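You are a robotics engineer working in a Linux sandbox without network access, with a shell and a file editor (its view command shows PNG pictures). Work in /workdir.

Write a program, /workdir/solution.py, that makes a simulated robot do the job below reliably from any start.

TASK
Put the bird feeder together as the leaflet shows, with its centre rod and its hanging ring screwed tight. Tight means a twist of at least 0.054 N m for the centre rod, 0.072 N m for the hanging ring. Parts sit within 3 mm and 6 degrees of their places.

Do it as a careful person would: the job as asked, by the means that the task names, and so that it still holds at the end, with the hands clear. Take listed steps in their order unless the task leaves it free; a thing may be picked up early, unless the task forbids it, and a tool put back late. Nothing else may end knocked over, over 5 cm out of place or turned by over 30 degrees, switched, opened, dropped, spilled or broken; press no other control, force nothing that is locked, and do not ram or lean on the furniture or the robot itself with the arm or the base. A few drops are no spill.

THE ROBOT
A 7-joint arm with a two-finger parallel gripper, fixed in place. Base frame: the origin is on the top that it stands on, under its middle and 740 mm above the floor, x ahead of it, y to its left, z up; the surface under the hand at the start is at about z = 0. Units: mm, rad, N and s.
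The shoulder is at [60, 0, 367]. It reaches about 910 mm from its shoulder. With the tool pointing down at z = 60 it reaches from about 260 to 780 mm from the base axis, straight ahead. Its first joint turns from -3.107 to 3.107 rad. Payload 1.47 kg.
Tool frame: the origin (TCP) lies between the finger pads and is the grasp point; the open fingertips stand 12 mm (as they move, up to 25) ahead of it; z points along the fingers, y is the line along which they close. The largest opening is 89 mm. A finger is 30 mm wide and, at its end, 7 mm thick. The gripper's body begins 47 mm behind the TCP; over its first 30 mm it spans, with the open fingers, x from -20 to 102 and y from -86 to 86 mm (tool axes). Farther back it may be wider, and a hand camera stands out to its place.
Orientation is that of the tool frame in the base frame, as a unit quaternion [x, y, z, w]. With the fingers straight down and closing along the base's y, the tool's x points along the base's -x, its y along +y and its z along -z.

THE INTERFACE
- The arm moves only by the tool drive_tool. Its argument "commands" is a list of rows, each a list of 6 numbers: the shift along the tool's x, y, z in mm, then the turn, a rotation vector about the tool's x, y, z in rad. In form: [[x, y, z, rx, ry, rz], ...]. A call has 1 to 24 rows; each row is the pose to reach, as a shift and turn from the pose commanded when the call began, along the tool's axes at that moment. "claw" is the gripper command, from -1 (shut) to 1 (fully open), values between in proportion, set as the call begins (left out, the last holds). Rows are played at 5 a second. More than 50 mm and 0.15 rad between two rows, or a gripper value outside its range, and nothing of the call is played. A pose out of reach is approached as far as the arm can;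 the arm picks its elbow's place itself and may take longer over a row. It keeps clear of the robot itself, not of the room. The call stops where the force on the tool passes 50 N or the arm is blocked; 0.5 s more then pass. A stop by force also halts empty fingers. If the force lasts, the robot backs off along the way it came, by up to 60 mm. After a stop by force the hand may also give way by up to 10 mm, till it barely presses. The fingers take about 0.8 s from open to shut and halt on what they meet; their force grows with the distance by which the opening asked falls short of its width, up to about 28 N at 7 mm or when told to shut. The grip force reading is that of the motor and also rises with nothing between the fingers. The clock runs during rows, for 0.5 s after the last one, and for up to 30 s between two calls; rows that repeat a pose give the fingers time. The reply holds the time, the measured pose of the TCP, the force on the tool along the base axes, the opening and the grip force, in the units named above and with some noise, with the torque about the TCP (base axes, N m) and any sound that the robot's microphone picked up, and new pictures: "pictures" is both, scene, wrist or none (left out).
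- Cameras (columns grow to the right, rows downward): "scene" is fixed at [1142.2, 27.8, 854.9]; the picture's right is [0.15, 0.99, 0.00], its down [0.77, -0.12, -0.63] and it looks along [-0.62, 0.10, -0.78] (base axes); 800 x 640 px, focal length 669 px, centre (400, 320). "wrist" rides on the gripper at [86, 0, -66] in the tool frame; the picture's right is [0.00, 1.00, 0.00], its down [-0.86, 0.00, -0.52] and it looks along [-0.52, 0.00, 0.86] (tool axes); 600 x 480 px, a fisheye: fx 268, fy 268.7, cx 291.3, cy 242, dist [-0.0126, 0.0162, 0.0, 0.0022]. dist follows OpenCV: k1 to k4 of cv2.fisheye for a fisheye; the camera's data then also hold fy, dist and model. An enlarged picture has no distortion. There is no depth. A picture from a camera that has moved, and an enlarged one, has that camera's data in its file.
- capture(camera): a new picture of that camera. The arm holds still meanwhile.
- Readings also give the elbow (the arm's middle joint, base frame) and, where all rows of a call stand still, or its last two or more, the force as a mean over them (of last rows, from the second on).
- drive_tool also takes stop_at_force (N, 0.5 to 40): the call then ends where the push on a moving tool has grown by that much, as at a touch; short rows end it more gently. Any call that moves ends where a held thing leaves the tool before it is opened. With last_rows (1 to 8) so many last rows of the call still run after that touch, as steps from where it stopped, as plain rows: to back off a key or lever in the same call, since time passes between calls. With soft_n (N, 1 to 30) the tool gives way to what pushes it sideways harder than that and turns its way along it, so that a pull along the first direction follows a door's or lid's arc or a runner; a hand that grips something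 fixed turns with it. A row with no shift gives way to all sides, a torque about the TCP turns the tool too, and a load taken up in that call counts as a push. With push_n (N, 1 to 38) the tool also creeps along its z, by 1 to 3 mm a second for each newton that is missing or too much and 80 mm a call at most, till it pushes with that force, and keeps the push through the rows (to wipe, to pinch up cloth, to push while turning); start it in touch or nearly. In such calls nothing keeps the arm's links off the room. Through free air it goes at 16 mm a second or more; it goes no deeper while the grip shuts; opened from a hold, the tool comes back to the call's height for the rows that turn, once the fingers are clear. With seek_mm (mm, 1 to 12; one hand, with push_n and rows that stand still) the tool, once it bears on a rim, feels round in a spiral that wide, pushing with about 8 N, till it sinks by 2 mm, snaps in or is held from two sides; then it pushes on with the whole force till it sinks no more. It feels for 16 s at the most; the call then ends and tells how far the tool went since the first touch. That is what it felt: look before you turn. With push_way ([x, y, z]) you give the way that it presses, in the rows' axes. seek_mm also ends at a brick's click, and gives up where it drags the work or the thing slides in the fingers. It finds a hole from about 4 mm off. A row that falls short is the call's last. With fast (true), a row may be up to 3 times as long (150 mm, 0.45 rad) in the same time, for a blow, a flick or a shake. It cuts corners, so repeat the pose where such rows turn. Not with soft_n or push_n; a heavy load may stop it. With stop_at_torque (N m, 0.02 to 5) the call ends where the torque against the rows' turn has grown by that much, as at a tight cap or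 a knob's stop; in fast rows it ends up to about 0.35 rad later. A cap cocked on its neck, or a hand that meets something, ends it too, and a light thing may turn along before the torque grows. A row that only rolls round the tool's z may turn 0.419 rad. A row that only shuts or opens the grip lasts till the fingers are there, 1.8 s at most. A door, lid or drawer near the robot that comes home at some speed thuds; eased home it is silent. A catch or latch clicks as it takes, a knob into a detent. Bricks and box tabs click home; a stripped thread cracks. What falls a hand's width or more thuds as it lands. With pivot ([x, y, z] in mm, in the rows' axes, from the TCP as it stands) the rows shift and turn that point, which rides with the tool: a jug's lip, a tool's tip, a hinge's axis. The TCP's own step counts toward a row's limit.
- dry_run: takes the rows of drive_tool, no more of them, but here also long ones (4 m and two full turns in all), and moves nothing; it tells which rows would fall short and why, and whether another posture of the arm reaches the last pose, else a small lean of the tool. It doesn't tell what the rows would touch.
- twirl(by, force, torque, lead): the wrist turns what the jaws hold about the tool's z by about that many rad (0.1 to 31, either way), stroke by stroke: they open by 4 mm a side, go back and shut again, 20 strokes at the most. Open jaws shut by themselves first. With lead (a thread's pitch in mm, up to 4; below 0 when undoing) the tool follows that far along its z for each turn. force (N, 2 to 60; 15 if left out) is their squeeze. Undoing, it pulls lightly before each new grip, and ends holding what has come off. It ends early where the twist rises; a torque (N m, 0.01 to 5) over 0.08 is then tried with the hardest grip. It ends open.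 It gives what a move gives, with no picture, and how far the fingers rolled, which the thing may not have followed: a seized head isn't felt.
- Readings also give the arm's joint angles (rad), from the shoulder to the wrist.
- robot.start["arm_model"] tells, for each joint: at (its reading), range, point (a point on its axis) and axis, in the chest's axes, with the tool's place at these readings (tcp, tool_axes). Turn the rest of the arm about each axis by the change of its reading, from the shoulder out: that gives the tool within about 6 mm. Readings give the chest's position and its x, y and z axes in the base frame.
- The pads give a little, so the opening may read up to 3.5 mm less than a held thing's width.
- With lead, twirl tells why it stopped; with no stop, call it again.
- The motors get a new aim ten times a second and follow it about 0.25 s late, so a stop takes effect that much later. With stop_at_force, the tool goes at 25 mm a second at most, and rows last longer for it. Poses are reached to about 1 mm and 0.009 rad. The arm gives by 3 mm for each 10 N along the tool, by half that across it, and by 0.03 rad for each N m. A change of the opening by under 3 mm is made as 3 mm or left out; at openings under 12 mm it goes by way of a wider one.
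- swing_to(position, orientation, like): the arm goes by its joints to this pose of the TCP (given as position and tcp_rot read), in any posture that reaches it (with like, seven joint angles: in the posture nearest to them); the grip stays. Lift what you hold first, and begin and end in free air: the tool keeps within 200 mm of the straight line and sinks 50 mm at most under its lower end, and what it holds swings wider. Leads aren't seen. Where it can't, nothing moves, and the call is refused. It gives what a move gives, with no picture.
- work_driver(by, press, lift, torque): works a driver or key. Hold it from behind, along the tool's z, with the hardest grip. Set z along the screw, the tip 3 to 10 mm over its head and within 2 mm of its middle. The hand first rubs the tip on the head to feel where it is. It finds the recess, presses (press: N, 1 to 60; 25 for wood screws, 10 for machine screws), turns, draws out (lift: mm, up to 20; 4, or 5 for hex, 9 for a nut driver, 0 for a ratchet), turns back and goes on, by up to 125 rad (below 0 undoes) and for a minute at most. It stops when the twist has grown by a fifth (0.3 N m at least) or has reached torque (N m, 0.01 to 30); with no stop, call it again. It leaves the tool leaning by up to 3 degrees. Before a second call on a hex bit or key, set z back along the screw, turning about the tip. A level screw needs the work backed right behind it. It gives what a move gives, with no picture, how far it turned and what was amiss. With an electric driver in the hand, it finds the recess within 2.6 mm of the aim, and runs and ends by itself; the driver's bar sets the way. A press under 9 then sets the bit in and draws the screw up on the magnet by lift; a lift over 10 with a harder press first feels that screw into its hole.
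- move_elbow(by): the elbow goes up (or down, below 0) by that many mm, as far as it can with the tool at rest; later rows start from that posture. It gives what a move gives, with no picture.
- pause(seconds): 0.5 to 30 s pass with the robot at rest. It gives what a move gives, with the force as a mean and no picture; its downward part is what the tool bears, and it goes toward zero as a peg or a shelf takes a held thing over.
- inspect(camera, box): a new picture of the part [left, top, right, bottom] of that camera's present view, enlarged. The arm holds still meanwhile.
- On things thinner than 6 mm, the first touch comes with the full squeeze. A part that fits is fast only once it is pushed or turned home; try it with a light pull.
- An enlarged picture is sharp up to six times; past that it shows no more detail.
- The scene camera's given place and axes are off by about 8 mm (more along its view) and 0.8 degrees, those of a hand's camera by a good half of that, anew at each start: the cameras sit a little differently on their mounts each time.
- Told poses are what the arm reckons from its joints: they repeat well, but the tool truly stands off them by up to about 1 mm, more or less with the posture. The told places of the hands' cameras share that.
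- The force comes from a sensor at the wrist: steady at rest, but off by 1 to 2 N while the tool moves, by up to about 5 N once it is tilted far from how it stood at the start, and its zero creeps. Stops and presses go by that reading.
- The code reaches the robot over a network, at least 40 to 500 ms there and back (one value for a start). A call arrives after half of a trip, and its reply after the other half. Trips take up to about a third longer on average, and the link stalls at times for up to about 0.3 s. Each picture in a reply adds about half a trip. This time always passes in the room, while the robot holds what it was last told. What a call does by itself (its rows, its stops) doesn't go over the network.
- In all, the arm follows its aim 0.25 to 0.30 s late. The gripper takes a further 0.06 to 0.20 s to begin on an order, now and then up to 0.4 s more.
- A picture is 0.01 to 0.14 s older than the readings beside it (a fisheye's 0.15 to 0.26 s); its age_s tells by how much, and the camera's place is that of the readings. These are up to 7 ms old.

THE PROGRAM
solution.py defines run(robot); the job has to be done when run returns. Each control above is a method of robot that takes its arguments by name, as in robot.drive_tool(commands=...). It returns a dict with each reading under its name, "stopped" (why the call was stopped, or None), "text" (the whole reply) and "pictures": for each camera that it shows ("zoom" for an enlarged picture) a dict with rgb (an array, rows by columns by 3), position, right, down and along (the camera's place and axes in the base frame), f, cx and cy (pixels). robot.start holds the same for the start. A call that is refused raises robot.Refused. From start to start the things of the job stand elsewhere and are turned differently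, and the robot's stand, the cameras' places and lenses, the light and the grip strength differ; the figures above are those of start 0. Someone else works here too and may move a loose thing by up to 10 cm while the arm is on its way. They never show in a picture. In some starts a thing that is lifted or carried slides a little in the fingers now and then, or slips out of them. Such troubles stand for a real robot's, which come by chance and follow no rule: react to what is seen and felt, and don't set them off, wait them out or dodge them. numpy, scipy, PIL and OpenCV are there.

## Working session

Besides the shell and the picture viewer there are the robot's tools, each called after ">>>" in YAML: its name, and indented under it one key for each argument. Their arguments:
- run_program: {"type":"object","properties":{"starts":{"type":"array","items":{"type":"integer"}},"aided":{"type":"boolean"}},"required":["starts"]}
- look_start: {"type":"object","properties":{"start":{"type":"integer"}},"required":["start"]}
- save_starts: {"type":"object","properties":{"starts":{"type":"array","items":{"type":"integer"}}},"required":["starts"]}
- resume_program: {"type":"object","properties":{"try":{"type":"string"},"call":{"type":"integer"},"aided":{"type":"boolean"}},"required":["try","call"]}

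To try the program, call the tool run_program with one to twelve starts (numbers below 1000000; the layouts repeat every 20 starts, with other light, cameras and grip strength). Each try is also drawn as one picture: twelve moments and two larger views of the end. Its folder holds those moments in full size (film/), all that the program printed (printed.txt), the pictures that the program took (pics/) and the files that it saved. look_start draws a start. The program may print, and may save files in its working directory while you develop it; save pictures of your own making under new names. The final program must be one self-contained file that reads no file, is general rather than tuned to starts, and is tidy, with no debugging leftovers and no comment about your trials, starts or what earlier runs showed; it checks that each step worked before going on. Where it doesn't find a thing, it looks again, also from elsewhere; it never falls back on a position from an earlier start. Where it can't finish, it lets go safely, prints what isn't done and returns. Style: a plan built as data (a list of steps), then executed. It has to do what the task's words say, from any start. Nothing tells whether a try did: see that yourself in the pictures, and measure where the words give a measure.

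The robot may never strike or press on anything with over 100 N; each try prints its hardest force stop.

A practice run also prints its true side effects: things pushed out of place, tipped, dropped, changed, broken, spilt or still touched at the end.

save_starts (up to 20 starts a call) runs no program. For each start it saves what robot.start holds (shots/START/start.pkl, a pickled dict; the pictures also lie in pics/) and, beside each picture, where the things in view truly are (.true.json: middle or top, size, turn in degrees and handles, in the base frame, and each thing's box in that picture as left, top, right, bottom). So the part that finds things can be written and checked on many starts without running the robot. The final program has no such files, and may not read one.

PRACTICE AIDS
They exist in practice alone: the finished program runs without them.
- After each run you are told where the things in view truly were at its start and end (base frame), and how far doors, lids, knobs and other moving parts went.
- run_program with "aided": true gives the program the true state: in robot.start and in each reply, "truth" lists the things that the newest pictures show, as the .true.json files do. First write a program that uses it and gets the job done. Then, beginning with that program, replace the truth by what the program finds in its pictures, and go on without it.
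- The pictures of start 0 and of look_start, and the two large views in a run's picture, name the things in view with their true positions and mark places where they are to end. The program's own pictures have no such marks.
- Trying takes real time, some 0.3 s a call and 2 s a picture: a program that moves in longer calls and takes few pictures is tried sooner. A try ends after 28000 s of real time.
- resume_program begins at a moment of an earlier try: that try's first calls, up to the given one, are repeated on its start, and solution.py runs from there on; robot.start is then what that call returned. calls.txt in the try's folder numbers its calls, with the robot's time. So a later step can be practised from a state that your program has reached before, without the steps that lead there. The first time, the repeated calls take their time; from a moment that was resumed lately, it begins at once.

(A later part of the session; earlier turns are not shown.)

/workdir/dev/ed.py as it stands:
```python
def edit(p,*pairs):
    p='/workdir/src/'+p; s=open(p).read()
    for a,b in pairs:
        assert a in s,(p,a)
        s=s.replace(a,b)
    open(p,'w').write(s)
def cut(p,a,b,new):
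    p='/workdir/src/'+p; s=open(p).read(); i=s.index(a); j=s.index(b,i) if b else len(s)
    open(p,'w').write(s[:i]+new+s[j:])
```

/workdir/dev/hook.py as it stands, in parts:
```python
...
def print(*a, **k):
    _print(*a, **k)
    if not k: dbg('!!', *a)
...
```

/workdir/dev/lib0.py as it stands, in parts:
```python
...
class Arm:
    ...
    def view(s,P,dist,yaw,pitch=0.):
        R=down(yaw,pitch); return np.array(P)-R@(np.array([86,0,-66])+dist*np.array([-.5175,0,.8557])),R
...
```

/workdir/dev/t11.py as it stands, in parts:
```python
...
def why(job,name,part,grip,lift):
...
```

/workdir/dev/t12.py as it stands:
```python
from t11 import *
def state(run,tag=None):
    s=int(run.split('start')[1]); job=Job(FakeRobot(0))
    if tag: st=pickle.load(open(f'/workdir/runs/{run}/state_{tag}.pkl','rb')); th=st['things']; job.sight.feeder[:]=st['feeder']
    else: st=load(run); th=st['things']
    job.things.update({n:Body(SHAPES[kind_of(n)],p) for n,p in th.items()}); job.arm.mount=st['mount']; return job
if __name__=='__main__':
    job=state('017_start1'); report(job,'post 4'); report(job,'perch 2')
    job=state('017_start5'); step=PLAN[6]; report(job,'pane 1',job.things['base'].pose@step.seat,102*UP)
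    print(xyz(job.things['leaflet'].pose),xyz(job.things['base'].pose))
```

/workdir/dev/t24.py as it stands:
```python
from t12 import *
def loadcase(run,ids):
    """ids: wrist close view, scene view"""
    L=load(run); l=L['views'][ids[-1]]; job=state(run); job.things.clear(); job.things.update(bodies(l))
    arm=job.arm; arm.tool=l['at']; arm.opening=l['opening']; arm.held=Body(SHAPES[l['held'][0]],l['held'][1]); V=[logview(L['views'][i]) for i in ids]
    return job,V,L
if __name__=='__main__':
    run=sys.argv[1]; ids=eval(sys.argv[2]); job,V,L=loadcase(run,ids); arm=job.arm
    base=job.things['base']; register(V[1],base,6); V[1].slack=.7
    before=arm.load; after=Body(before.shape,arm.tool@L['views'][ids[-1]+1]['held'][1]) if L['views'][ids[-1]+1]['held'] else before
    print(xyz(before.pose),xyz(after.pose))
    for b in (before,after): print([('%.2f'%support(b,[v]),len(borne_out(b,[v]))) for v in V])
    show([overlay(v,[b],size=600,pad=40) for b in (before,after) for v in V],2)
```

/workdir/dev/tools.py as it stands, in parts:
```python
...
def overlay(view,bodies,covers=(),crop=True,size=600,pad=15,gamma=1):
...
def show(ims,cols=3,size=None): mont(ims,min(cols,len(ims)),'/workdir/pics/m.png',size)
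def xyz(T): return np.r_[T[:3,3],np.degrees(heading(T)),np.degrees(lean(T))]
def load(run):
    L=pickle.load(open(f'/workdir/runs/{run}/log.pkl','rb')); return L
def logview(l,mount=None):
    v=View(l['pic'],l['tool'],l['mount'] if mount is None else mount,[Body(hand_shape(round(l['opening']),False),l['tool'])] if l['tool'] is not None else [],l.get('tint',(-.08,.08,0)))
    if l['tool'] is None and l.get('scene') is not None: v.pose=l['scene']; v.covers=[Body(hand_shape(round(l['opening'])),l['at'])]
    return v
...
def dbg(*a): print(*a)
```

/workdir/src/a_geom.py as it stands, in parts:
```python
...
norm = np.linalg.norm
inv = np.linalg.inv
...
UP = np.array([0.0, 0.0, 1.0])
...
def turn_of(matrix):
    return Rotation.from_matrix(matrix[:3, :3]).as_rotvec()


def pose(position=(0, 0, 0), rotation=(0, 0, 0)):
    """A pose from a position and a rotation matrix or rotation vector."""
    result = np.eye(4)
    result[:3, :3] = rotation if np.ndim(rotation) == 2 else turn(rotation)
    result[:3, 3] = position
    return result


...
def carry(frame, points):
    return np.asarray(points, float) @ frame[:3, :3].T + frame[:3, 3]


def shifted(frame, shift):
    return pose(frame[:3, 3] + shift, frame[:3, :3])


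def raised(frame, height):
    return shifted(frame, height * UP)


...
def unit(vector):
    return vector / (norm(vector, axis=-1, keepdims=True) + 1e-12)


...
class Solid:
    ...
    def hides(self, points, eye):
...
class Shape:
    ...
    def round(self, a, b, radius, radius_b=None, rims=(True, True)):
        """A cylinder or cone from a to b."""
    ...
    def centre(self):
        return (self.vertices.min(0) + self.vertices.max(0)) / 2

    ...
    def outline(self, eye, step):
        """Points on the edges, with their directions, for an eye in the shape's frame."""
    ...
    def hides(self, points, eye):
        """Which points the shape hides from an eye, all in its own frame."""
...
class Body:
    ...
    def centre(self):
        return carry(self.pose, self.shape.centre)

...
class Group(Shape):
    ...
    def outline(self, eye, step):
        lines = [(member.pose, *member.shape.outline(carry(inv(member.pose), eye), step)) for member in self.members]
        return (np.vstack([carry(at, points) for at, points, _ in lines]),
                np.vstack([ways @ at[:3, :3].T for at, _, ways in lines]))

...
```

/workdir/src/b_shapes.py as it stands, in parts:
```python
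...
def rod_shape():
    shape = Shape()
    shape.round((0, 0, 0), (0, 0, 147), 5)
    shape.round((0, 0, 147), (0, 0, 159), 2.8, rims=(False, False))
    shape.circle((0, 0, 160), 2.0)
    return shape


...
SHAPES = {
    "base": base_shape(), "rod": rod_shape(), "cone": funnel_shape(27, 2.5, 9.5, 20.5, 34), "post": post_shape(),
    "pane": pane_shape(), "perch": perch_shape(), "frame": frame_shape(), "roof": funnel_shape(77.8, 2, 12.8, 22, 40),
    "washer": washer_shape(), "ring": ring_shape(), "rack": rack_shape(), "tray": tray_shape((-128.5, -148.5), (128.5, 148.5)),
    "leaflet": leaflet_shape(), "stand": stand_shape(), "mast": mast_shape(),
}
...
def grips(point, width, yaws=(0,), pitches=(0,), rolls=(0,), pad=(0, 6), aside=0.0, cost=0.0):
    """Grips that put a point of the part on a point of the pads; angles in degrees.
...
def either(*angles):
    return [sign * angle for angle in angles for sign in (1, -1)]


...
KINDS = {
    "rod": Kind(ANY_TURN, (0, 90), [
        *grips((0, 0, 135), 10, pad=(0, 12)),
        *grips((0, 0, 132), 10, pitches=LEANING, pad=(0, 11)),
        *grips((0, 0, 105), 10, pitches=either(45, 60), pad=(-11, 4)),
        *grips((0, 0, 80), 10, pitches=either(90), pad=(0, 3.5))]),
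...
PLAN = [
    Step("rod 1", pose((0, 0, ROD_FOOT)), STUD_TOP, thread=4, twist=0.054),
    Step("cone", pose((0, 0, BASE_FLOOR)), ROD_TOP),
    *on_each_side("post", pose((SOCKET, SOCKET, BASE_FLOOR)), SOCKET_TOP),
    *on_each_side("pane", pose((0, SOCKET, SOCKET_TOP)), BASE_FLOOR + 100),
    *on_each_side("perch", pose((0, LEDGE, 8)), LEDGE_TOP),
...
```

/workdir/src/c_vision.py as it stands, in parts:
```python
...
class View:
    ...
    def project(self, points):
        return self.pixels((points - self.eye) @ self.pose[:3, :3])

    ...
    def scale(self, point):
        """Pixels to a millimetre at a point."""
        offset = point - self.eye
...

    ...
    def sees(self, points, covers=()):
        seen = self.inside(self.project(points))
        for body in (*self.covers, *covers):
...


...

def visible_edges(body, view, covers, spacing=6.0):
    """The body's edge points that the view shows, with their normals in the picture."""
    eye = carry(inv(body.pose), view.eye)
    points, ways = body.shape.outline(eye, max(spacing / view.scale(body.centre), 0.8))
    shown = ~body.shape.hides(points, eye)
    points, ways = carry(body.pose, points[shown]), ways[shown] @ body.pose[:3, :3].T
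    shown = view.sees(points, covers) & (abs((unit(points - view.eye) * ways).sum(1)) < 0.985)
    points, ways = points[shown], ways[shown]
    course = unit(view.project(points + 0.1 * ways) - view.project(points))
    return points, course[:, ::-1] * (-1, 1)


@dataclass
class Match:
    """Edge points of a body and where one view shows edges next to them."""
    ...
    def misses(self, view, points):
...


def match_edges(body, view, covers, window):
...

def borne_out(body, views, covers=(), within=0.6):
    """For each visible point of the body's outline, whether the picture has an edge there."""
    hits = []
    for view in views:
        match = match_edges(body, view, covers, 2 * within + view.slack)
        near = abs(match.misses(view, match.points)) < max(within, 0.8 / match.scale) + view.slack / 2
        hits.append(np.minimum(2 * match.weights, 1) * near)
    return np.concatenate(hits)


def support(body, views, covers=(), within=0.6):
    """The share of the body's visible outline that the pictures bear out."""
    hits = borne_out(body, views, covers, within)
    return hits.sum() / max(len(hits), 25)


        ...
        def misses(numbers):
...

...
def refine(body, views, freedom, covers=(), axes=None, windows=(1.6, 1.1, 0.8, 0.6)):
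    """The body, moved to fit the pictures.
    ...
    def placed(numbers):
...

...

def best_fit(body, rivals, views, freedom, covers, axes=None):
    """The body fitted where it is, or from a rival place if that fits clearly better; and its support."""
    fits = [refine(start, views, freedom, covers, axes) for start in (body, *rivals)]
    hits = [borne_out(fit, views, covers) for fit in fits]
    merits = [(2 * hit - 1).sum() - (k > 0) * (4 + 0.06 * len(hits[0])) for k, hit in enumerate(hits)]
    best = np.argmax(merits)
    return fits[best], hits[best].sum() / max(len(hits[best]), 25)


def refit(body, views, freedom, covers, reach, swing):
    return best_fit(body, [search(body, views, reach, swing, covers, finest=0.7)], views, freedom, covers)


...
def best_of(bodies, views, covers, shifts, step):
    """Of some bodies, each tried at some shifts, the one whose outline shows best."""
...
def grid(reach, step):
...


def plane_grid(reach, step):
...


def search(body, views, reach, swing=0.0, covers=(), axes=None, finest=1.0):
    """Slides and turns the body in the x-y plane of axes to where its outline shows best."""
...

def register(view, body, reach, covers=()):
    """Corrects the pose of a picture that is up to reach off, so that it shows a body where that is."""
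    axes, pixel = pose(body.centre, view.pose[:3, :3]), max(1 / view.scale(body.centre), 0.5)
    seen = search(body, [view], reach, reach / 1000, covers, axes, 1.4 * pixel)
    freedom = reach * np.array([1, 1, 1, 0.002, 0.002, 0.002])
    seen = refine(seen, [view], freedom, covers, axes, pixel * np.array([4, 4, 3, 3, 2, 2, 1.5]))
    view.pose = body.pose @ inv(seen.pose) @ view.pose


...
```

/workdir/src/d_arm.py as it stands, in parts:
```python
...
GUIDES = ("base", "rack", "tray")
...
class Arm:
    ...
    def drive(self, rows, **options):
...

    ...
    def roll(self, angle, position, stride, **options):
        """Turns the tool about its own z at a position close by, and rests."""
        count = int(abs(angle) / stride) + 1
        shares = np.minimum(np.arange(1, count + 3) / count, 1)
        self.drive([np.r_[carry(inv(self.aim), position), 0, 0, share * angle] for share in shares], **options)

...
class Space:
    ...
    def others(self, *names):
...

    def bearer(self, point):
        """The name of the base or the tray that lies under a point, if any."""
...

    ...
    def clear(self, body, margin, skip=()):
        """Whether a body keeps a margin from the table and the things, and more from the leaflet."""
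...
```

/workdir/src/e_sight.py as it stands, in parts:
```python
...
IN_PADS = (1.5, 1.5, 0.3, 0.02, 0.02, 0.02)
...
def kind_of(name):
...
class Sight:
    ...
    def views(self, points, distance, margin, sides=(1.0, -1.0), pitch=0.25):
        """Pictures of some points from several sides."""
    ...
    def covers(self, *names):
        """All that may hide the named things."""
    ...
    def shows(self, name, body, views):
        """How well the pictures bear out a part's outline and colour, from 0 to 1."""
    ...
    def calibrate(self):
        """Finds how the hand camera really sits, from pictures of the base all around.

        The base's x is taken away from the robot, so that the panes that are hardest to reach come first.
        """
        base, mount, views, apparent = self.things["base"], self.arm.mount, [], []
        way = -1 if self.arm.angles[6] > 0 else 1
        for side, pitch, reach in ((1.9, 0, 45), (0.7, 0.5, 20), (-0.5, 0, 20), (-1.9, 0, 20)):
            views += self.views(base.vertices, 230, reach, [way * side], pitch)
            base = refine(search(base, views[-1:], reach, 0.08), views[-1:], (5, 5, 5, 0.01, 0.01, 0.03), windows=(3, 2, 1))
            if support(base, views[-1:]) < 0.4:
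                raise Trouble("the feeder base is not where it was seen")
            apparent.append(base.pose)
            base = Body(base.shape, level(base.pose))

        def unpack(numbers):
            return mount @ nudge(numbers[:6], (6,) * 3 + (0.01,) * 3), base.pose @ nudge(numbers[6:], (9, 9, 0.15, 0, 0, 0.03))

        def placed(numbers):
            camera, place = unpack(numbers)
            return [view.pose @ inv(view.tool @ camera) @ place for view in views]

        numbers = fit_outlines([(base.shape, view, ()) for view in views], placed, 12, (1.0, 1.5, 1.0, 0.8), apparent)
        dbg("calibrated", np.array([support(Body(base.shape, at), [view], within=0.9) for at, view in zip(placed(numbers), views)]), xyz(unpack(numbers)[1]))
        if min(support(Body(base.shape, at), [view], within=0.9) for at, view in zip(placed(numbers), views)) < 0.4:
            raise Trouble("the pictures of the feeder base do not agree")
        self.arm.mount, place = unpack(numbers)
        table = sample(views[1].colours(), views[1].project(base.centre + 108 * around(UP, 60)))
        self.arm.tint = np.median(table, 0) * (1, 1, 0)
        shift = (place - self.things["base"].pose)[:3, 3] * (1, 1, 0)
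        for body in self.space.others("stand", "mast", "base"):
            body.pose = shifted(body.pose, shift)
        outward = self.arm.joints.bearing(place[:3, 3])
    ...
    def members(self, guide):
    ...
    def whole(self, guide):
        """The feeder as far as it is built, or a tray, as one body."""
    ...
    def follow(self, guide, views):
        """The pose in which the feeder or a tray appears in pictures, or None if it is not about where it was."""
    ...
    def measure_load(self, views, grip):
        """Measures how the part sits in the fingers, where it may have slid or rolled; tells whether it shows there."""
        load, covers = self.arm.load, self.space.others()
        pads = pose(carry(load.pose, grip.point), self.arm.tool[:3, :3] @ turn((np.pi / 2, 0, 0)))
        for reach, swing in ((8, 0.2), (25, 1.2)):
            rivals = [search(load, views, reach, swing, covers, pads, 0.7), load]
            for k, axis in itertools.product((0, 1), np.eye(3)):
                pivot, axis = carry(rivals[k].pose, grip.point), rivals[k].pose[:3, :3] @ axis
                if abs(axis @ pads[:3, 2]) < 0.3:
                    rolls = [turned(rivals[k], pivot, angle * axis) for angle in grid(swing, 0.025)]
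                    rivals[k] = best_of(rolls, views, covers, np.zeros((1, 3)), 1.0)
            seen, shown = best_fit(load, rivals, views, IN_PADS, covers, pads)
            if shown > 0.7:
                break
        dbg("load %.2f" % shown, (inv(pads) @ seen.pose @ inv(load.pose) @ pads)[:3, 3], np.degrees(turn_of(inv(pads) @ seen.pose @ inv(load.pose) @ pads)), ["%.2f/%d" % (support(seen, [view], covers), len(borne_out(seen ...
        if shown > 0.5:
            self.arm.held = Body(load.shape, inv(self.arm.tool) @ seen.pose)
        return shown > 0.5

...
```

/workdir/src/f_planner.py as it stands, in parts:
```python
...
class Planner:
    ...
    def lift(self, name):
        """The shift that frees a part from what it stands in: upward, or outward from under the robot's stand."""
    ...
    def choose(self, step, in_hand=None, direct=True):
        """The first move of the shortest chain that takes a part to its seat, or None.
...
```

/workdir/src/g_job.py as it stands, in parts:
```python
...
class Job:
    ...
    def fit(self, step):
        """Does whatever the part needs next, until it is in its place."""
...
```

View /workdir/pics/m.png

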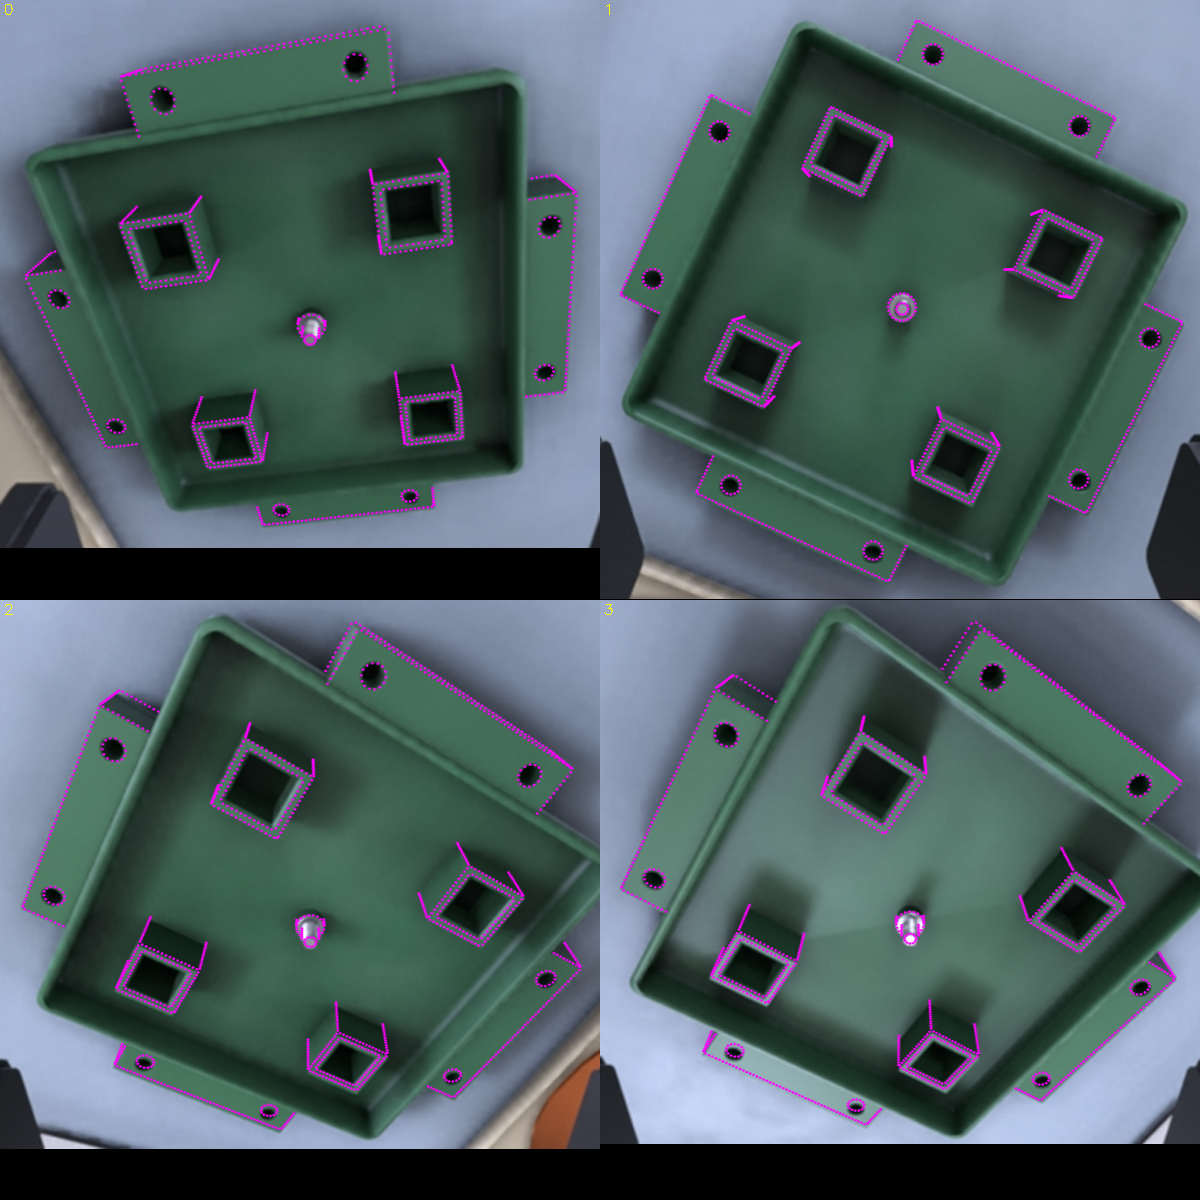

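```bash
cd /workdir/dev; python3 - <<'E'
from ed import *
edit('e_sight.py',('''            base = refine(search(base, views[-1:], reach, 0.08), views[-1:], (5, 5, 5, 0.01, 0.01, 0.03), windows=(3, 2, 1))
            if support(base, views[-1:]) < 0.4:
''','''            base = at_best_range(search(base, views[-1:], reach, 0.08), views[-1], 18)
            base = refine(base, views[-1:], (5, 5, 5, 0.01, 0.01, 0.03), windows=(2, 1.5, 1, 1))
            dbg("base view %.2f" % support(base, views[-1:]), xyz(base.pose))
            if support(base, views[-1:]) < 0.5:
'''),('(1.0, 1.5, 1.0, 0.8), apparent)','(1.0, 1.5, 1.0, 1.0, 0.8, 0.8), apparent)'))
edit('c_vision.py',('''def register(view''','''def at_best_range(body, view, reach):
    """Moves the body toward the camera or away from it, to where its outline has the size that the picture shows."""
    sight = unit(body.centre - view.eye)
    bodies = [Body(body.shape, shifted(body.pose, length * sight)) for length in grid(reach, 1.5)]
    return search(best_of(bodies, [view], (), plane_grid((5, 5), 1.0).reshape(-1, 3), 1.0), [view], 2, 0.03, finest=0.7)


def register(view'''))
E
cat > t26.py <<'E'
from t12 import *
import tools,builtins
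runs=['018_start%d'%s for s in (1,2,3,5,6,8,9)]+['019_start9','017_start0','017_start4']
runs=runs[int(sys.argv[1])::2]; rng=np.random.default_rng(1); msgs=[]
tools.dbg=lambda *a:msgs.append(a)
for run in runs:
    L=load(run); m0=L['views'][2]['mount']; out=[]
    for k in range(4):
        m=m0 if k==0 else m0@pose(rng.normal(0,4,3),rng.normal(0,.007,3)); msgs.clear()
        job=state(run); job.things.clear(); job.things.update(bodies(L['views'][2])); job.arm.mount=m
        V=[logview(L['views'][i],m) for i in (2,3,4,5)]; it=iter(V); job.sight.views=lambda *a,**k:[next(it)]; job.arm.angles=np.zeros(7)
        try: job.sight.calibrate()
        except Trouble as t: print(run,k,t,msgs); continue
        print(run,k,(inv(m0)@job.arm.mount)[:3,3],(turn_of(inv(m0)@job.arm.mount)*1000).round(1),[a[0][-4:] for a in msgs[:4]],msgs[4][1],flush=True)
E
timeout 560 python3 t26.py 0 > /tmp/a & timeout 560 python3 t26.py 1 > /tmp/b; wait; cat /tmp/a /tmp/b | cut -c1-170
```

```text
018_start1 0 [-1.06 -0.49 -5.6 ] [ 2.7  0.  -3.7] ['0.82', '0.88', '0.88', '0.85'] [0.88 0.86 0.89 0.87]
018_start1 1 [-1.08 -0.52 -5.59] [ 2.6  0.1 -3.6] ['0.83', '0.88', '0.88', '0.85'] [0.88 0.86 0.89 0.87]
018_start1 2 [-1.04 -0.47 -5.6 ] [ 2.8 -0.1 -3.3] ['0.82', '0.88', '0.88', '0.86'] [0.88 0.86 0.89 0.87]
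018_start1 3 [-1.08 -0.47 -5.6 ] [ 2.8  0.1 -3.9] ['0.82', '0.88', '0.88', '0.85'] [0.88 0.85 0.89 0.87]
018_start3 0 [-0.67  0.94  5.06] [-4.5  2.7 -0.8] ['0.82', '0.86', '0.89', '0.85'] [0.87 0.84 0.92 0.87]
018_start3 1 [-0.7   0.93  5.06] [-4.5  2.8 -0.6] ['0.82', '0.86', '0.89', '0.85'] [0.87 0.84 0.92 0.87]
018_start3 2 [-0.73  0.91  5.07] [-4.6  2.9 -1. ] ['0.82', '0.86', '0.89', '0.85'] [0.87 0.84 0.92 0.88]
018_start3 3 [-0.61  0.99  5.04] [-4.2  2.4 -0.3] ['0.82', '0.86', '0.89', '0.85'] [0.87 0.84 0.92 0.88]
018_start6 0 [-1.07 -3.03 -3.49] [-5.1 -4.6 -1.5] ['0.84', '0.88', '0.92', '0.89'] [0.87 0.87 0.94 0.89]
018_start6 1 [-1.04 -3.07 -3.48] [-5.3 -4.8 -2.1] ['0.83', '0.89', '0.92', '0.89'] [0.87 0.87 0.94 0.89]
018_start6 2 [-1.15 -3.05 -3.48] [-5.2 -4.3 -2.5] ['0.83', '0.89', '0.92', '0.88'] [0.86 0.87 0.94 0.89]
018_start6 3 [-1.22 -3.06 -3.48] [-5.3 -4.  -2.9] ['0.83', '0.89', '0.92', '0.89'] [0.86 0.87 0.94 0.89]
018_start9 0 [0.33 1.   6.89] [ 2.8  5.  -7.1] ['0.72', '0.80', '0.80', '0.81'] [0.82 0.83 0.88 0.87]
018_start9 1 [0.46 0.99 6.89] [ 2.7  4.4 -6.8] ['0.72', '0.80', '0.80', '0.81'] [0.81 0.84 0.89 0.88]
018_start9 2 [0.25 0.96 6.89] [ 2.6  5.4 -7.8] ['0.73', '0.80', '0.80', '0.82'] [0.81 0.83 0.89 0.87]
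018_start9 3 [0.22 1.02 6.88] [ 2.8  5.5 -8. ] ['0.72', '0.80', '0.81', '0.81'] [0.81 0.84 0.88 0.87]
017_start0 0 [-2.66 -0.82 -9.56] [ 1.3  4.3 -1.9] ['0.82', '0.92', '0.94', '0.90'] [0.88 0.9  0.95 0.94]
017_start0 1 [-2.86 -0.76 -9.56] [ 1.6  5.1 -4.5] ['0.82', '0.91', '0.94', '0.91'] [0.88 0.9  0.94 0.94]
017_start0 2 [-2.64 -0.82 -9.56] [ 1.3  4.2 -2.9] ['0.82', '0.92', '0.94', '0.91'] [0.88 0.9  0.94 0.94]
017_start0 3 [-2.61 -0.81 -9.56] [ 1.4  4.1 -1.3] ['0.82', '0.92', '0.94', '0.91'] [0.88 0.9  0.94 0.94]
018_start2 0 [ 2.99  0.66 -0.48] [ -2.7 -10.8  12.7] ['0.85', '0.88', '0.89', '0.87'] [0.9  0.86 0.91 0.87]
018_start2 1 [ 2.97  0.62 -0.47] [ -2.9 -10.7  12.8] ['0.85', '0.88', '0.89', '0.87'] [0.9  0.86 0.91 0.87]
018_start2 2 [ 3.01  0.68 -0.48] [ -2.6 -10.9  13.1] ['0.84', '0.88', '0.89', '0.87'] [0.9  0.86 0.91 0.87]
018_start2 3 [ 2.93  0.68 -0.48] [ -2.6 -10.5  12.3] ['0.84', '0.88', '0.89', '0.87'] [0.9  0.86 0.91 0.87]
018_start5 0 [0.63 2.44 6.2 ] [ 2.8  5.3 -4.1] ['0.82', '0.89', '0.89', '0.89'] [0.91 0.87 0.91 0.88]
018_start5 1 [0.61 2.42 6.2 ] [ 2.7  5.4 -3.4] ['0.81', '0.89', '0.88', '0.88'] [0.91 0.87 0.91 0.88]
018_start5 2 [0.52 2.37 6.2 ] [ 2.5  5.8 -4.7] ['0.81', '0.90', '0.89', '0.89'] [0.92 0.87 0.92 0.88]
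018_start5 3 [0.77 2.53 6.2 ] [ 3.1  4.7 -2.7] ['0.81', '0.90', '0.88', '0.89'] [0.91 0.87 0.91 0.88]
018_start8 0 [-2.36 -2.53  1.77] [-3.3 -1.5 -1.3] ['0.76', '0.86', '0.86', '0.86'] [0.83 0.86 0.89 0.88]
018_start8 1 [-2.37 -2.56  1.77] [-3.4 -1.5 -1.8] ['0.76', '0.86', '0.86', '0.86'] [0.83 0.86 0.89 0.88]
018_start8 2 [-2.46 -2.55  1.78] [-3.4 -1.1 -2.4] ['0.76', '0.86', '0.87', '0.86'] [0.83 0.86 0.89 0.88]
018_start8 3 [-2.52 -2.54  1.78] [-3.4 -0.9 -2.8] ['0.76', '0.85', '0.87', '0.85'] [0.83 0.86 0.89 0.88]
019_start9 0 [0.69 0.89 6.9 ] [ 2.4  3.1 -5.3] ['0.72', '0.80', '0.80', '0.82'] [0.82 0.84 0.87 0.88]
019_start9 1 [0.81 0.88 6.9 ] [ 2.4  2.6 -5. ] ['0.72', '0.80', '0.80', '0.83'] [0.81 0.84 0.87 0.88]
019_start9 2 [0.62 0.83 6.9 ] [ 2.1  3.4 -6. ] ['0.71', '0.80', '0.80', '0.83'] [0.81 0.84 0.87 0.88]
019_start9 3 [0.58 0.91 6.89] [ 2.5  3.6 -6.3] ['0.72', '0.81', '0.80', '0.82'] [0.81 0.84 0.87 0.88]
017_start4 0 [-0.14  3.61 -3.35] [ 7.3 -0.3  0.3] ['0.81', '0.88', '0.90', '0.85'] [0.87 0.87 0.93 0.88]
017_start4 1 [-0.4   3.65 -3.33] [ 7.5  0.8 -2.4] ['0.80', '0.88', '0.90', '0.85'] [0.87 0.87 0.93 0.88]
017_start4 2 [-0.14  3.6  -3.35] [ 7.2 -0.3 -0.6] ['0.80', '0.88', '0.90', '0.86'] [0.87 0.87 0.93 0.88]
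017_start4 3 [-0.09  3.63 -3.36] [ 7.3 -0.5  0.9] ['0.80', '0.88', '0.89', '0.85'] [0.87 0.87 0.93 0.89]
```

```bash
cd /workdir/dev; python3 - <<'E'
from ed import *
edit('e_sight.py',('zip(placed(numbers), views)) < 0.4:','zip(placed(numbers), views)) < 0.6:'))
cut('c_vision.py','def visible_edges','@dataclass\nclass Match','''def visible_edges(body, view, covers, spacing=6.0):
    """The body's edge points that the view shows, so many pixels apart or more, with their normals in the picture."""
    eye, step = carry(inv(body.pose), view.eye), max(spacing / view.scale(body.centre), 0.8)
    points, ways = body.shape.outline(eye, step)
    shown = ~body.shape.hides(points, eye)
    points, ways = carry(body.pose, points[shown]), ways[shown] @ body.pose[:3, :3].T
    course = (view.project(points + 0.1 * step * ways) - view.project(points)) / 0.1
    shares = np.minimum(norm(course, axis=1) / spacing, 1) * view.sees(points, covers)
    kept = np.diff(np.cumsum(shares).round(), prepend=0) > 0
    return points[kept], unit(course[kept])[:, ::-1] * (-1, 1)


''')
cut('c_vision.py','def best_fit','def refit','''def best_fit(body, rivals, views, freedom, covers, axes=None):
    """The body as fitted where it is, and its support. A rival place wins if it fits clearly better, and worse in no view."""
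    fits = [refine(start, views, freedom, covers, axes) for start in (body, *rivals)]
    merits = np.array([[(2 * borne_out(fit, [view], covers) - 1).sum() for view in views] for fit in fits])
    gains = merits - merits[0]
    margins = gains.sum(1) + 3 * np.minimum(gains, 0).sum(1) - 4 - 0.08 * abs(merits[0]).sum()
    best = fits[margins.argmax() if margins.max() > 0 else 0]
    return best, support(best, views, covers)


''')
edit('b_shapes.py',('''    shape.round((0, 0, 147), (0, 0, 159), 2.8, rims=(False, False))
''','''    shape.round((0, 0, 149), (0, 0, 159), 3, rims=(True, False))
'''))
edit('d_arm.py',('''        shares = np.minimum(np.arange(1, count + 3) / count, 1)
        self.drive([np.r_[carry''','''        shares = np.minimum(np.arange(count + 3) / count, 1)
        self.drive([np.r_[carry'''))
E
cat > t27.py <<'E'
from t24 import *
import tools,re
msgs=[]; tools.dbg=lambda *a:msgs.append(a)
def cases(run):
    for l in open(f'/workdir/runs/{run}/dbg.log'):
        m=re.search(r'plan (\w+ ?\d?) (\w+) grip (\d+)',l)
        if m: name,g,first=m[1],int(m[3]),True
        m=re.search(r'#(\d+) p(\d+) load',l)
        if m: yield int(m[2]),name,g,first,l; first=False
def prepare(run,i):
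    L=load(run); ids=[i-2,i] if L['views'][i-2]['held'] and L['views'][i-2]['call']==L['views'][i]['call']-2 else [i-1,i]
    job,V,L=loadcase(run,ids); guide=min(GUIDES,key=lambda g:norm(job.things[g].centre[:2]-job.arm.load.centre[:2]))
    job.sight.feeder[:]=['base']+[n for n,b in job.things.items() if n not in GUIDES and job.space.bearer(b.centre)=='base']
    if ids[1]-ids[0]==2:
        frame=job.sight.follow(guide,[V[0],logview(L['views'][i-1])]); register(V[1],Body(job.sight.whole(guide).shape,frame),6,job.sight.covers(*job.sight.members(guide))); V[1].slack=.7
    else: V[1].slack=2
    return job,V
if __name__=='__main__':
  run=sys.argv[1]; ims=[]
  for i,name,g,first,l in cases(run):
    if len(sys.argv)>2 and i not in eval(sys.argv[2]): continue
    job,V=prepare(run,i); t=time.time()
    job.sight.measure_load(V,KINDS[kind_of(name)].grips[g]); print(i,name,g,*msgs[-1],'%.0fs'%(time.time()-t),flush=True)
    ims+=[overlay(v,[job.arm.load],size=400,pad=30) for v in V]
  show(ims[:16],4)
E
timeout 500 python3 t27.py 019_start9 "[13,16,25,28,34]"; timeout 100 python3 t27.py 019_start3
```

```text
13 rod 1 3 load 0.81 [ 0.19 -0.4   0.17] [-0.11 -0.05  0.44] ['0.74/152', '0.98/58'] 2s
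16 rod 1 3 load 0.81 [-0.21  0.23  0.03] [-0.02 -0.01 -0.05] ['0.78/151', '0.88/67'] 2s
25 rod 1 3 load 0.78 [ 6.66 -5.77  0.  ] [-0.65  1.29  0.93] ['0.68/154', '0.99/78'] 2s
28 rod 1 3 load 0.86 [ 1.08 -9.11  0.16] [ 2.62 -6.59 -0.68] ['0.88/171', '0.83/99'] 2s
34 rod 1 3 load 0.82 [-0.75  0.78  0.1 ] [-0.11 -0.05 -0.26] ['0.83/151', '0.81/96'] 2s
13 rod 1 0 load 0.89 [-0.8   1.11  0.08] [ 0.    0.   -0.05] ['0.82/129', '0.97/93'] 2s
```

```bash
cd /workdir/dev; cat > t28.py <<'E'
from t27 import *
job,V=prepare('019_start9',28); L=load('019_start9'); arm=job.arm
P=[arm.tool@L['views'][i]['held'][1] for i in (13,16,28)]
for p in P: b=Body(SHAPES['rod'],p); print(xyz(p),[('%.2f'%support(b,[v]),len(borne_out(b,[v]))) for v in V])
show([overlay(v,[Body(SHAPES['rod'],p)],size=700,pad=25)[:, :300] for p in (P[0],P[2]) for v in V],4)
E
python3 t28.py; python3 - <<'E'
from PIL import Image
im=Image.open('/workdir/pics/m.png'); print(im.size)
E
```

```text
[417.67  66.73  57.53 -66.32   1.15] [('0.74', 166), ('0.84', 105)]
[416.67  68.85  51.48 -70.69   0.8 ] [('0.82', 164), ('0.33', 97)]
[418.43  64.4   44.07 -63.57   0.24] [('0.71', 149), ('0.82', 102)]
(2800, 700)
```

View /workdir/pics/m.png

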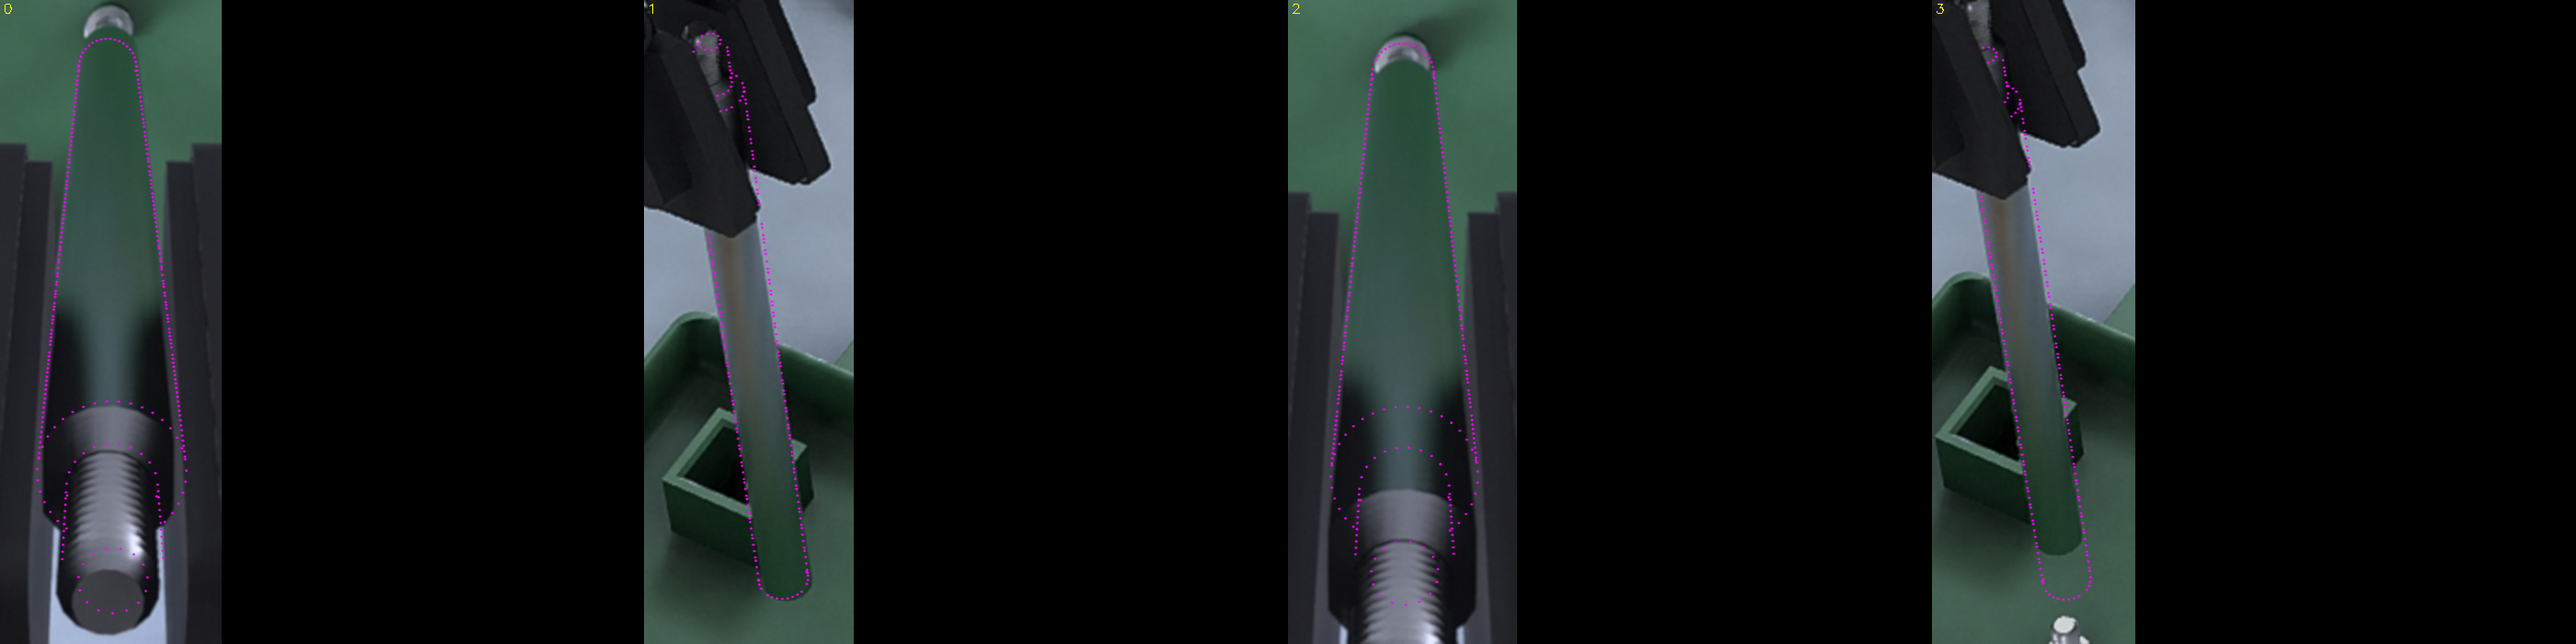

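```bash
cd /workdir/dev; python3 - <<'E'
from ed import *
cut('c_vision.py','def borne_out','def support','''def edge_hits(body, view, covers, within=0.6):
    """For each visible point of the body's outline, whether the picture has an edge there; and its normal."""
    match = match_edges(body, view, covers, 2 * within + view.slack)
    near = abs(match.misses(view, match.points)) < max(within, 0.8 / match.scale) + view.slack / 2
    return np.minimum(2 * match.weights, 1) * near, match.normals


def borne_out(body, views, covers=(), within=0.6):
    return np.concatenate([edge_hits(body, view, covers, within)[0] for view in views])


def evidence(body, view, covers):
    """The outline's points that a picture bears out, less the others. Many that run the same way count as a few."""
    hits, normals = edge_hits(body, view, covers)
    return ((2 * hits - 1) * np.minimum(14 / (abs(normals @ normals.T) > 0.97).sum(1), 1)).sum()


''')
edit('c_vision.py',('''np.array([[(2 * borne_out(fit, [view], covers) - 1).sum() for view in views] for fit in fits])''','''np.array([[evidence(fit, view, covers) for view in views] for fit in fits])'''),
('''    margins = gains.sum(1) + 3 * np.minimum(gains, 0).sum(1) - 4 - 0.08 * abs(merits[0]).sum()
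''','''    margins = gains.sum(1) + 2 * np.minimum(gains, 0).sum(1) - 12
    dbg("merits", merits.round(0).tolist(), [round(norm(fit.vertices - fits[0].vertices, axis=1).max(), 1) for fit in fits[1:]]) if len(rivals) > 1 else 0
'''))
E
cat >> t28.py <<'E'
for i in (13,16,28):
    job,V=prepare('019_start9',i)
    for k in (13,16,28):
        job.arm.held=Body(SHAPES['rod'],L['views'][k]['held'][1]); msgs.clear(); job.sight.measure_load(V,KINDS['rod'].grips[3]); print(i,k,(job.arm.held.pose-L['views'][13]['held'][1])[:3,3],*[x for m in msgs for x in m])
E
python3 t28.py | cut -c1-220
```

```text
[417.67  66.73  57.53 -66.32   1.15] [('0.74', 166), ('0.84', 105)]
[416.67  68.85  51.48 -70.69   0.8 ] [('0.82', 164), ('0.33', 97)]
[418.43  64.4   44.07 -63.57   0.24] [('0.71', 149), ('0.82', 102)]
13 13 [-0.72  0.12 -0.83] merits [[18.0, 19.0], [21.0, 9.0], [12.0, 19.0]] [np.float64(8.6), np.float64(1.9)] load 0.81 [ 0.19 -0.4   0.17] [-0.11 -0.05  0.44] ['0.74/152', '0.98/58']
13 16 [-4.92  0.04  5.06] merits [[23.0, 11.0], [18.0, 8.0], [15.0, 9.0]] [np.float64(1.1), np.float64(0.9)] load 0.81 [-0.5   0.41  0.01] [ 0.   -0.   -0.08] ['0.80/147', '0.84/61']
13 28 [-4.54  0.19 12.72] merits [[7.0, 10.0], [20.0, 9.0], [1.0, 11.0]] [np.float64(7.7), np.float64(0.5)] load 0.76 [-0.17 -0.05  0.04] [-0.01 -0.    0.56] ['0.72/134', '0.86/65']
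16 13 [-0.19  0.1   0.82] merits [[19.0, 19.0], [24.0, 6.0], [17.0, 19.0]] [np.float64(5.4), np.float64(0.2)] load 0.81 [-0.76  0.56  0.14] [-0.09 -0.04 -0.27] ['0.74/156', '1.00/63']
16 16 [-4.69  0.07  4.86] merits [[23.0, 8.0], [25.0, 6.0], [25.0, 8.0]] [np.float64(1.3), np.float64(1.1)] load 0.81 [-0.21  0.23  0.03] [-0.02 -0.01 -0.05] ['0.78/151', '0.88/67']
16 28 [-3.73  0.31  6.11] merits [[9.0, 5.0], [24.0, 6.0], [7.0, 3.0]] [np.float64(8.9), np.float64(0.8)] load 0.80 [-0.44 -7.14  0.12] [-4.16  9.23  0.02] ['0.79/154', '0.83/67']
28 13 [ 1.98  0.32 -0.18] merits [[27.0, 15.0], [25.0, 36.0], [28.0, 11.0]] [np.float64(3.6), np.float64(1.7)] load 0.92 [-1.73 -1.84  0.05] [ 1.6  -3.97 -1.76] ['0.87/173', '0.99/105']
28 16 [-1.6   0.44  6.41] merits [[29.0, 9.0], [27.0, 9.0], [4.0, 23.0]] [np.float64(2.4), np.float64(4.9)] load 0.86 [-0.04  0.49  0.01] [-0.16 -0.07 -1.43] ['0.88/169', '0.83/99']
28 28 [-3.37  0.47 15.23] merits [[18.0, 13.0], [28.0, 8.0], [24.0, 13.0]] [np.float64(10.9), np.float64(0.8)] load 0.82 [-1.39  1.41  0.15] [-0.17 -0.07 -0.57] ['0.83/149', '0.81/102']
```

```bash
cd /workdir/dev; python3 - <<'E'
from ed import *
edit('e_sight.py',('''            seen, shown = best_fit(load, rivals, views, IN_PADS, covers, pads)
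''','''            rivals += [Body(load.shape, raised(load.pose, slide)) for slide in either(4, 8, 12)]
            seen, shown = best_fit(load, rivals, views, IN_PADS, covers, pads)
'''))
edit('c_vision.py',('''[round(norm(fit.vertices - fits[0].vertices, axis=1).max(), 1) for fit in fits[1:]]) if len(rivals) > 1 else 0''','''np.array([norm(fit.vertices - fits[0].vertices, axis=1).max() for fit in fits[1:]]).round(1)) if len(rivals) > 1 and margins.max() > -4 else 0'''))
E
python3 t28.py | cut -c1-30,130-300 | tail -9; grep -E "perch|!!" ../runs/018_start8/dbg.log | grep -v -E "load|lower|above|confirm" | cut -c1-150 | awk '!s[substr($0,index($0,$3))]++' | head -40
```

```text
13 13 [-0.72  0.12 -0.83] load
13 16 [-4.92  0.04  5.06] load
13 28 [0.89 0.41 4.34] merits 20.0], [7.0, 11.0]] [ 7.7  0.5  2.2  3.7  8.4  6.3 10.1 10.9] load 0.85 [ 3.08 -9.39  0.21] [-0.16 -0.09 -0.48] ['0.79/146', '1.00/58']
16 13 [-0.19  0.1   0.82] load
16 16 [-4.69  0.07  4.86] load
16 28 [1.01 0.52 4.39] merits .0], [8.0, 11.0]] [ 8.9  0.8  4.   2.8 10.6  4.9 12.   8.6] load 0.84 [ 3.14 -9.37  0.24] [-0.22 -0.1  -0.5 ] ['0.78/148', '1.00/62']
28 13 [ 1.98  0.32 -0.18] meri], [21.0, 9.0], [14.0, 14.0]] [ 3.6  1.7  4.2  3.9  8.8  8.2 11.8 12.4] load 0.92 [-1.73 -1.84  0.05] [ 1.6  -3.97 -1.76] ['0.87/173', '0.99/105']
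28 16 [-1.6   0.44  6.41] load
28 28 [0.14 0.27 4.2 ] merits 0, 14.0], [7.0, 11.0]] [10.9  0.8  4.   4.   7.3  8.2 11.6 11. ] load 0.86 [ 2.68 -9.38 -0.  ] [-0.03 -0.01 -0.31] ['0.85/168', '0.89/101']
#20 p7 survey rack [501.99 254.65   0.   135.09   0.  ] lost ['perch 2']
#20 p7 spot perch 2 0.57 [210.52  92.51   3.95 130.25  86.9 ]
#26 p9 !! == survey call 26 real 163
#96 p18 !! == rod 1 call 96 real 343
#100 p19 !! cone: the part is not where it was seen
#129 p26 !! == cone call 129 real 442
#148 p31 !! == post 1 call 148 real 486
#167 p36 !! == post 2 call 167 real 536
#188 p41 !! == post 3 call 188 real 586
#207 p46 !! == post 4 call 207 real 642
#230 p51 !! == pane 1 call 230 real 719
#252 p56 !! == pane 2 call 252 real 802
#296 p59 !! pane 3: the part does not go in
#299 p59 !! pane 3: the part slipped out of the fingers
#305 p61 !! == pane 3 call 305 real 1004
#355 p66 !! pane 4: the part does not go in
#503 p74 !! pane 4: the part was set down
#562 p81 !! == pane 4 call 562 real 1763
#562 p81 plan perch 1 final grip 4 [429.81 222.65  55.9  -43.95]
#583 p86 !! == perch 1 call 583 real 1815
#592 p89 study perch 2 0.92 [208.64  90.2    3.06 130.54  85.52] [224.55 103.81   4.7 ]
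#592 p89 plan perch 2 None grip 37 [210.26 128.37  28.96  40.63]
#619 p94 study perch 2 0.93 [ 523.75  131.41    2.15 -179.99   82.99] [523.75 152.26   4.71]
#628 p97 study perch 2 0.92 [523.74 131.29   2.06 179.99  82.57] [523.75 152.11   4.78]
#628 p97 plan perch 2 rack grip 38 [551.78 155.96  29.19 -89.95]
#678 p104 plan perch 2 final grip 3 [428.33 222.06  56.37 135.45]
#722 p107 !! perch 2: the part does not go in
#906 p117 !! perch 2: the part was set down
#912 p119 spot perch 2 0.76 [326.92 115.96   4.62 136.43   0.67]
#912 p119 !! perch 2: no grip is in reach
#912 p119 plan perch 2 final grip 3 [363.62 154.14  55.9  136.05]
#960 p124 !! == perch 2 call 960 real 2944
#960 p124 !! perch 3: no grip is in reach
<run_path>.Trouble: the perch 3 could not be fitted
#960 p124 !! calls 960 pictures 125 real 2996 s cpu 347 s
```

```bash
cd /workdir/dev; python3 - <<'E' 2>&1 | cut -c1-200
from t12 import *
job=state('018_start8'); print({n:xyz(b.pose)[[0,1,2,3]].round(0) for n,b in job.things.items() if n in GUIDES or 'perch' in n or n=='leaflet'})
step=PLAN[12]; print(step.name, xyz(job.things['base'].pose@step.seat))
def rep(job,name,part=None,lift=None):
    kind=kind_of(name); part=job.things[name].pose if part is None else part; lift=job.planner.lift(name) if lift is None else lift
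    c={}
    for k,g in enumerate(KINDS[kind].grips):
        for a in KINDS[kind].symmetries: c.setdefault(why(job,name,part@a,g,lift),[]).append(k)
    print(name,xyz(part),{k:(sorted(set(v)) if k=='ok' else len(v)) for k,v in c.items()})
for n in ('perch 3','perch 4'): rep(job,n)
for st in PLAN[12:14]: rep(job,'perch 3',job.things['base'].pose@st.seat,34*UP); rep(job,'perch 3',raised(job.things['base'].pose@st.seat,8),26*UP)
t=time.time(); m=job.planner.choose(step); print(m and (m.place.guide,m.place.final),time.time()-t)
E
```

```text
{'rack': array([497., 250.,   0., 136.]), 'tray': array([ 778., -147.,    0.,  137.]), 'leaflet': array([ 487., -152.,    0.,  129.]), 'base': array([554.,  11.,   0.,  42.]), 'perch 3': array([327., 
perch 3 [492.78 -44.52   8.   132.     0.  ]
perch 3 [326.99 116.13   4.   136.05   0.  ] {'perch 4@3': 68, 'leaflet@2': 2, 'wrist': 2, 'rack@0': 6, 'tilt': 40}
perch 4 [326.92 115.96   4.62 136.43   0.67] {'perch 3@3': 68, 'leaflet@2': 2, 'wrist': 2, 'rack@0': 6, 'tilt': 40}
perch 3 [492.78 -44.52   8.   132.     0.  ] {'pane 3@0': 7, 'rod 1@0': 18, 'ok': [3, 5, 17, 19], 'ik-xx': 2, 'ikxxx': 1, 'post 2@0': 13, 'post 3@0': 16, 'wrist': 6, 'links': 2, 'ik--x': 1, 'base@0': 
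perch 3 [492.78 -44.52  16.   132.     0.  ] {'pane 3@0': 2, 'rod 1@0': 18, 'ok': [1, 3, 5, 8, 15, 16, 17, 19, 33], 'ik-xx': 3, 'ikxxx': 1, 'post 2@0': 12, 'post 3@0': 14, 'wrist': 6, 'links': 4, 'ik-
perch 3 [616.14  66.56   8.   -48.     0.  ] {'pane 4@0': 8, 'rod 1@0': 18, 'ok': [3, 4, 5, 6, 10, 11, 13, 17, 18, 19], 'post 1@0': 16, 'post 4@0': 16, 'ik--x': 2, 'base@0': 6, 'wrist': 2, 'tilt': 40}
perch 3 [616.14  66.56  16.   -48.     0.  ] {'pane 4@0': 2, 'rod 1@0': 18, 'ok': [1, 2, 3, 4, 5, 6, 8, 9, 10, 11, 13, 15, 16, 17, 18, 19, 27, 33], 'post 1@0': 14, 'post 4@0': 14, 'ik--x': 2, 'ikxxx':
None 2.160423517227173
```

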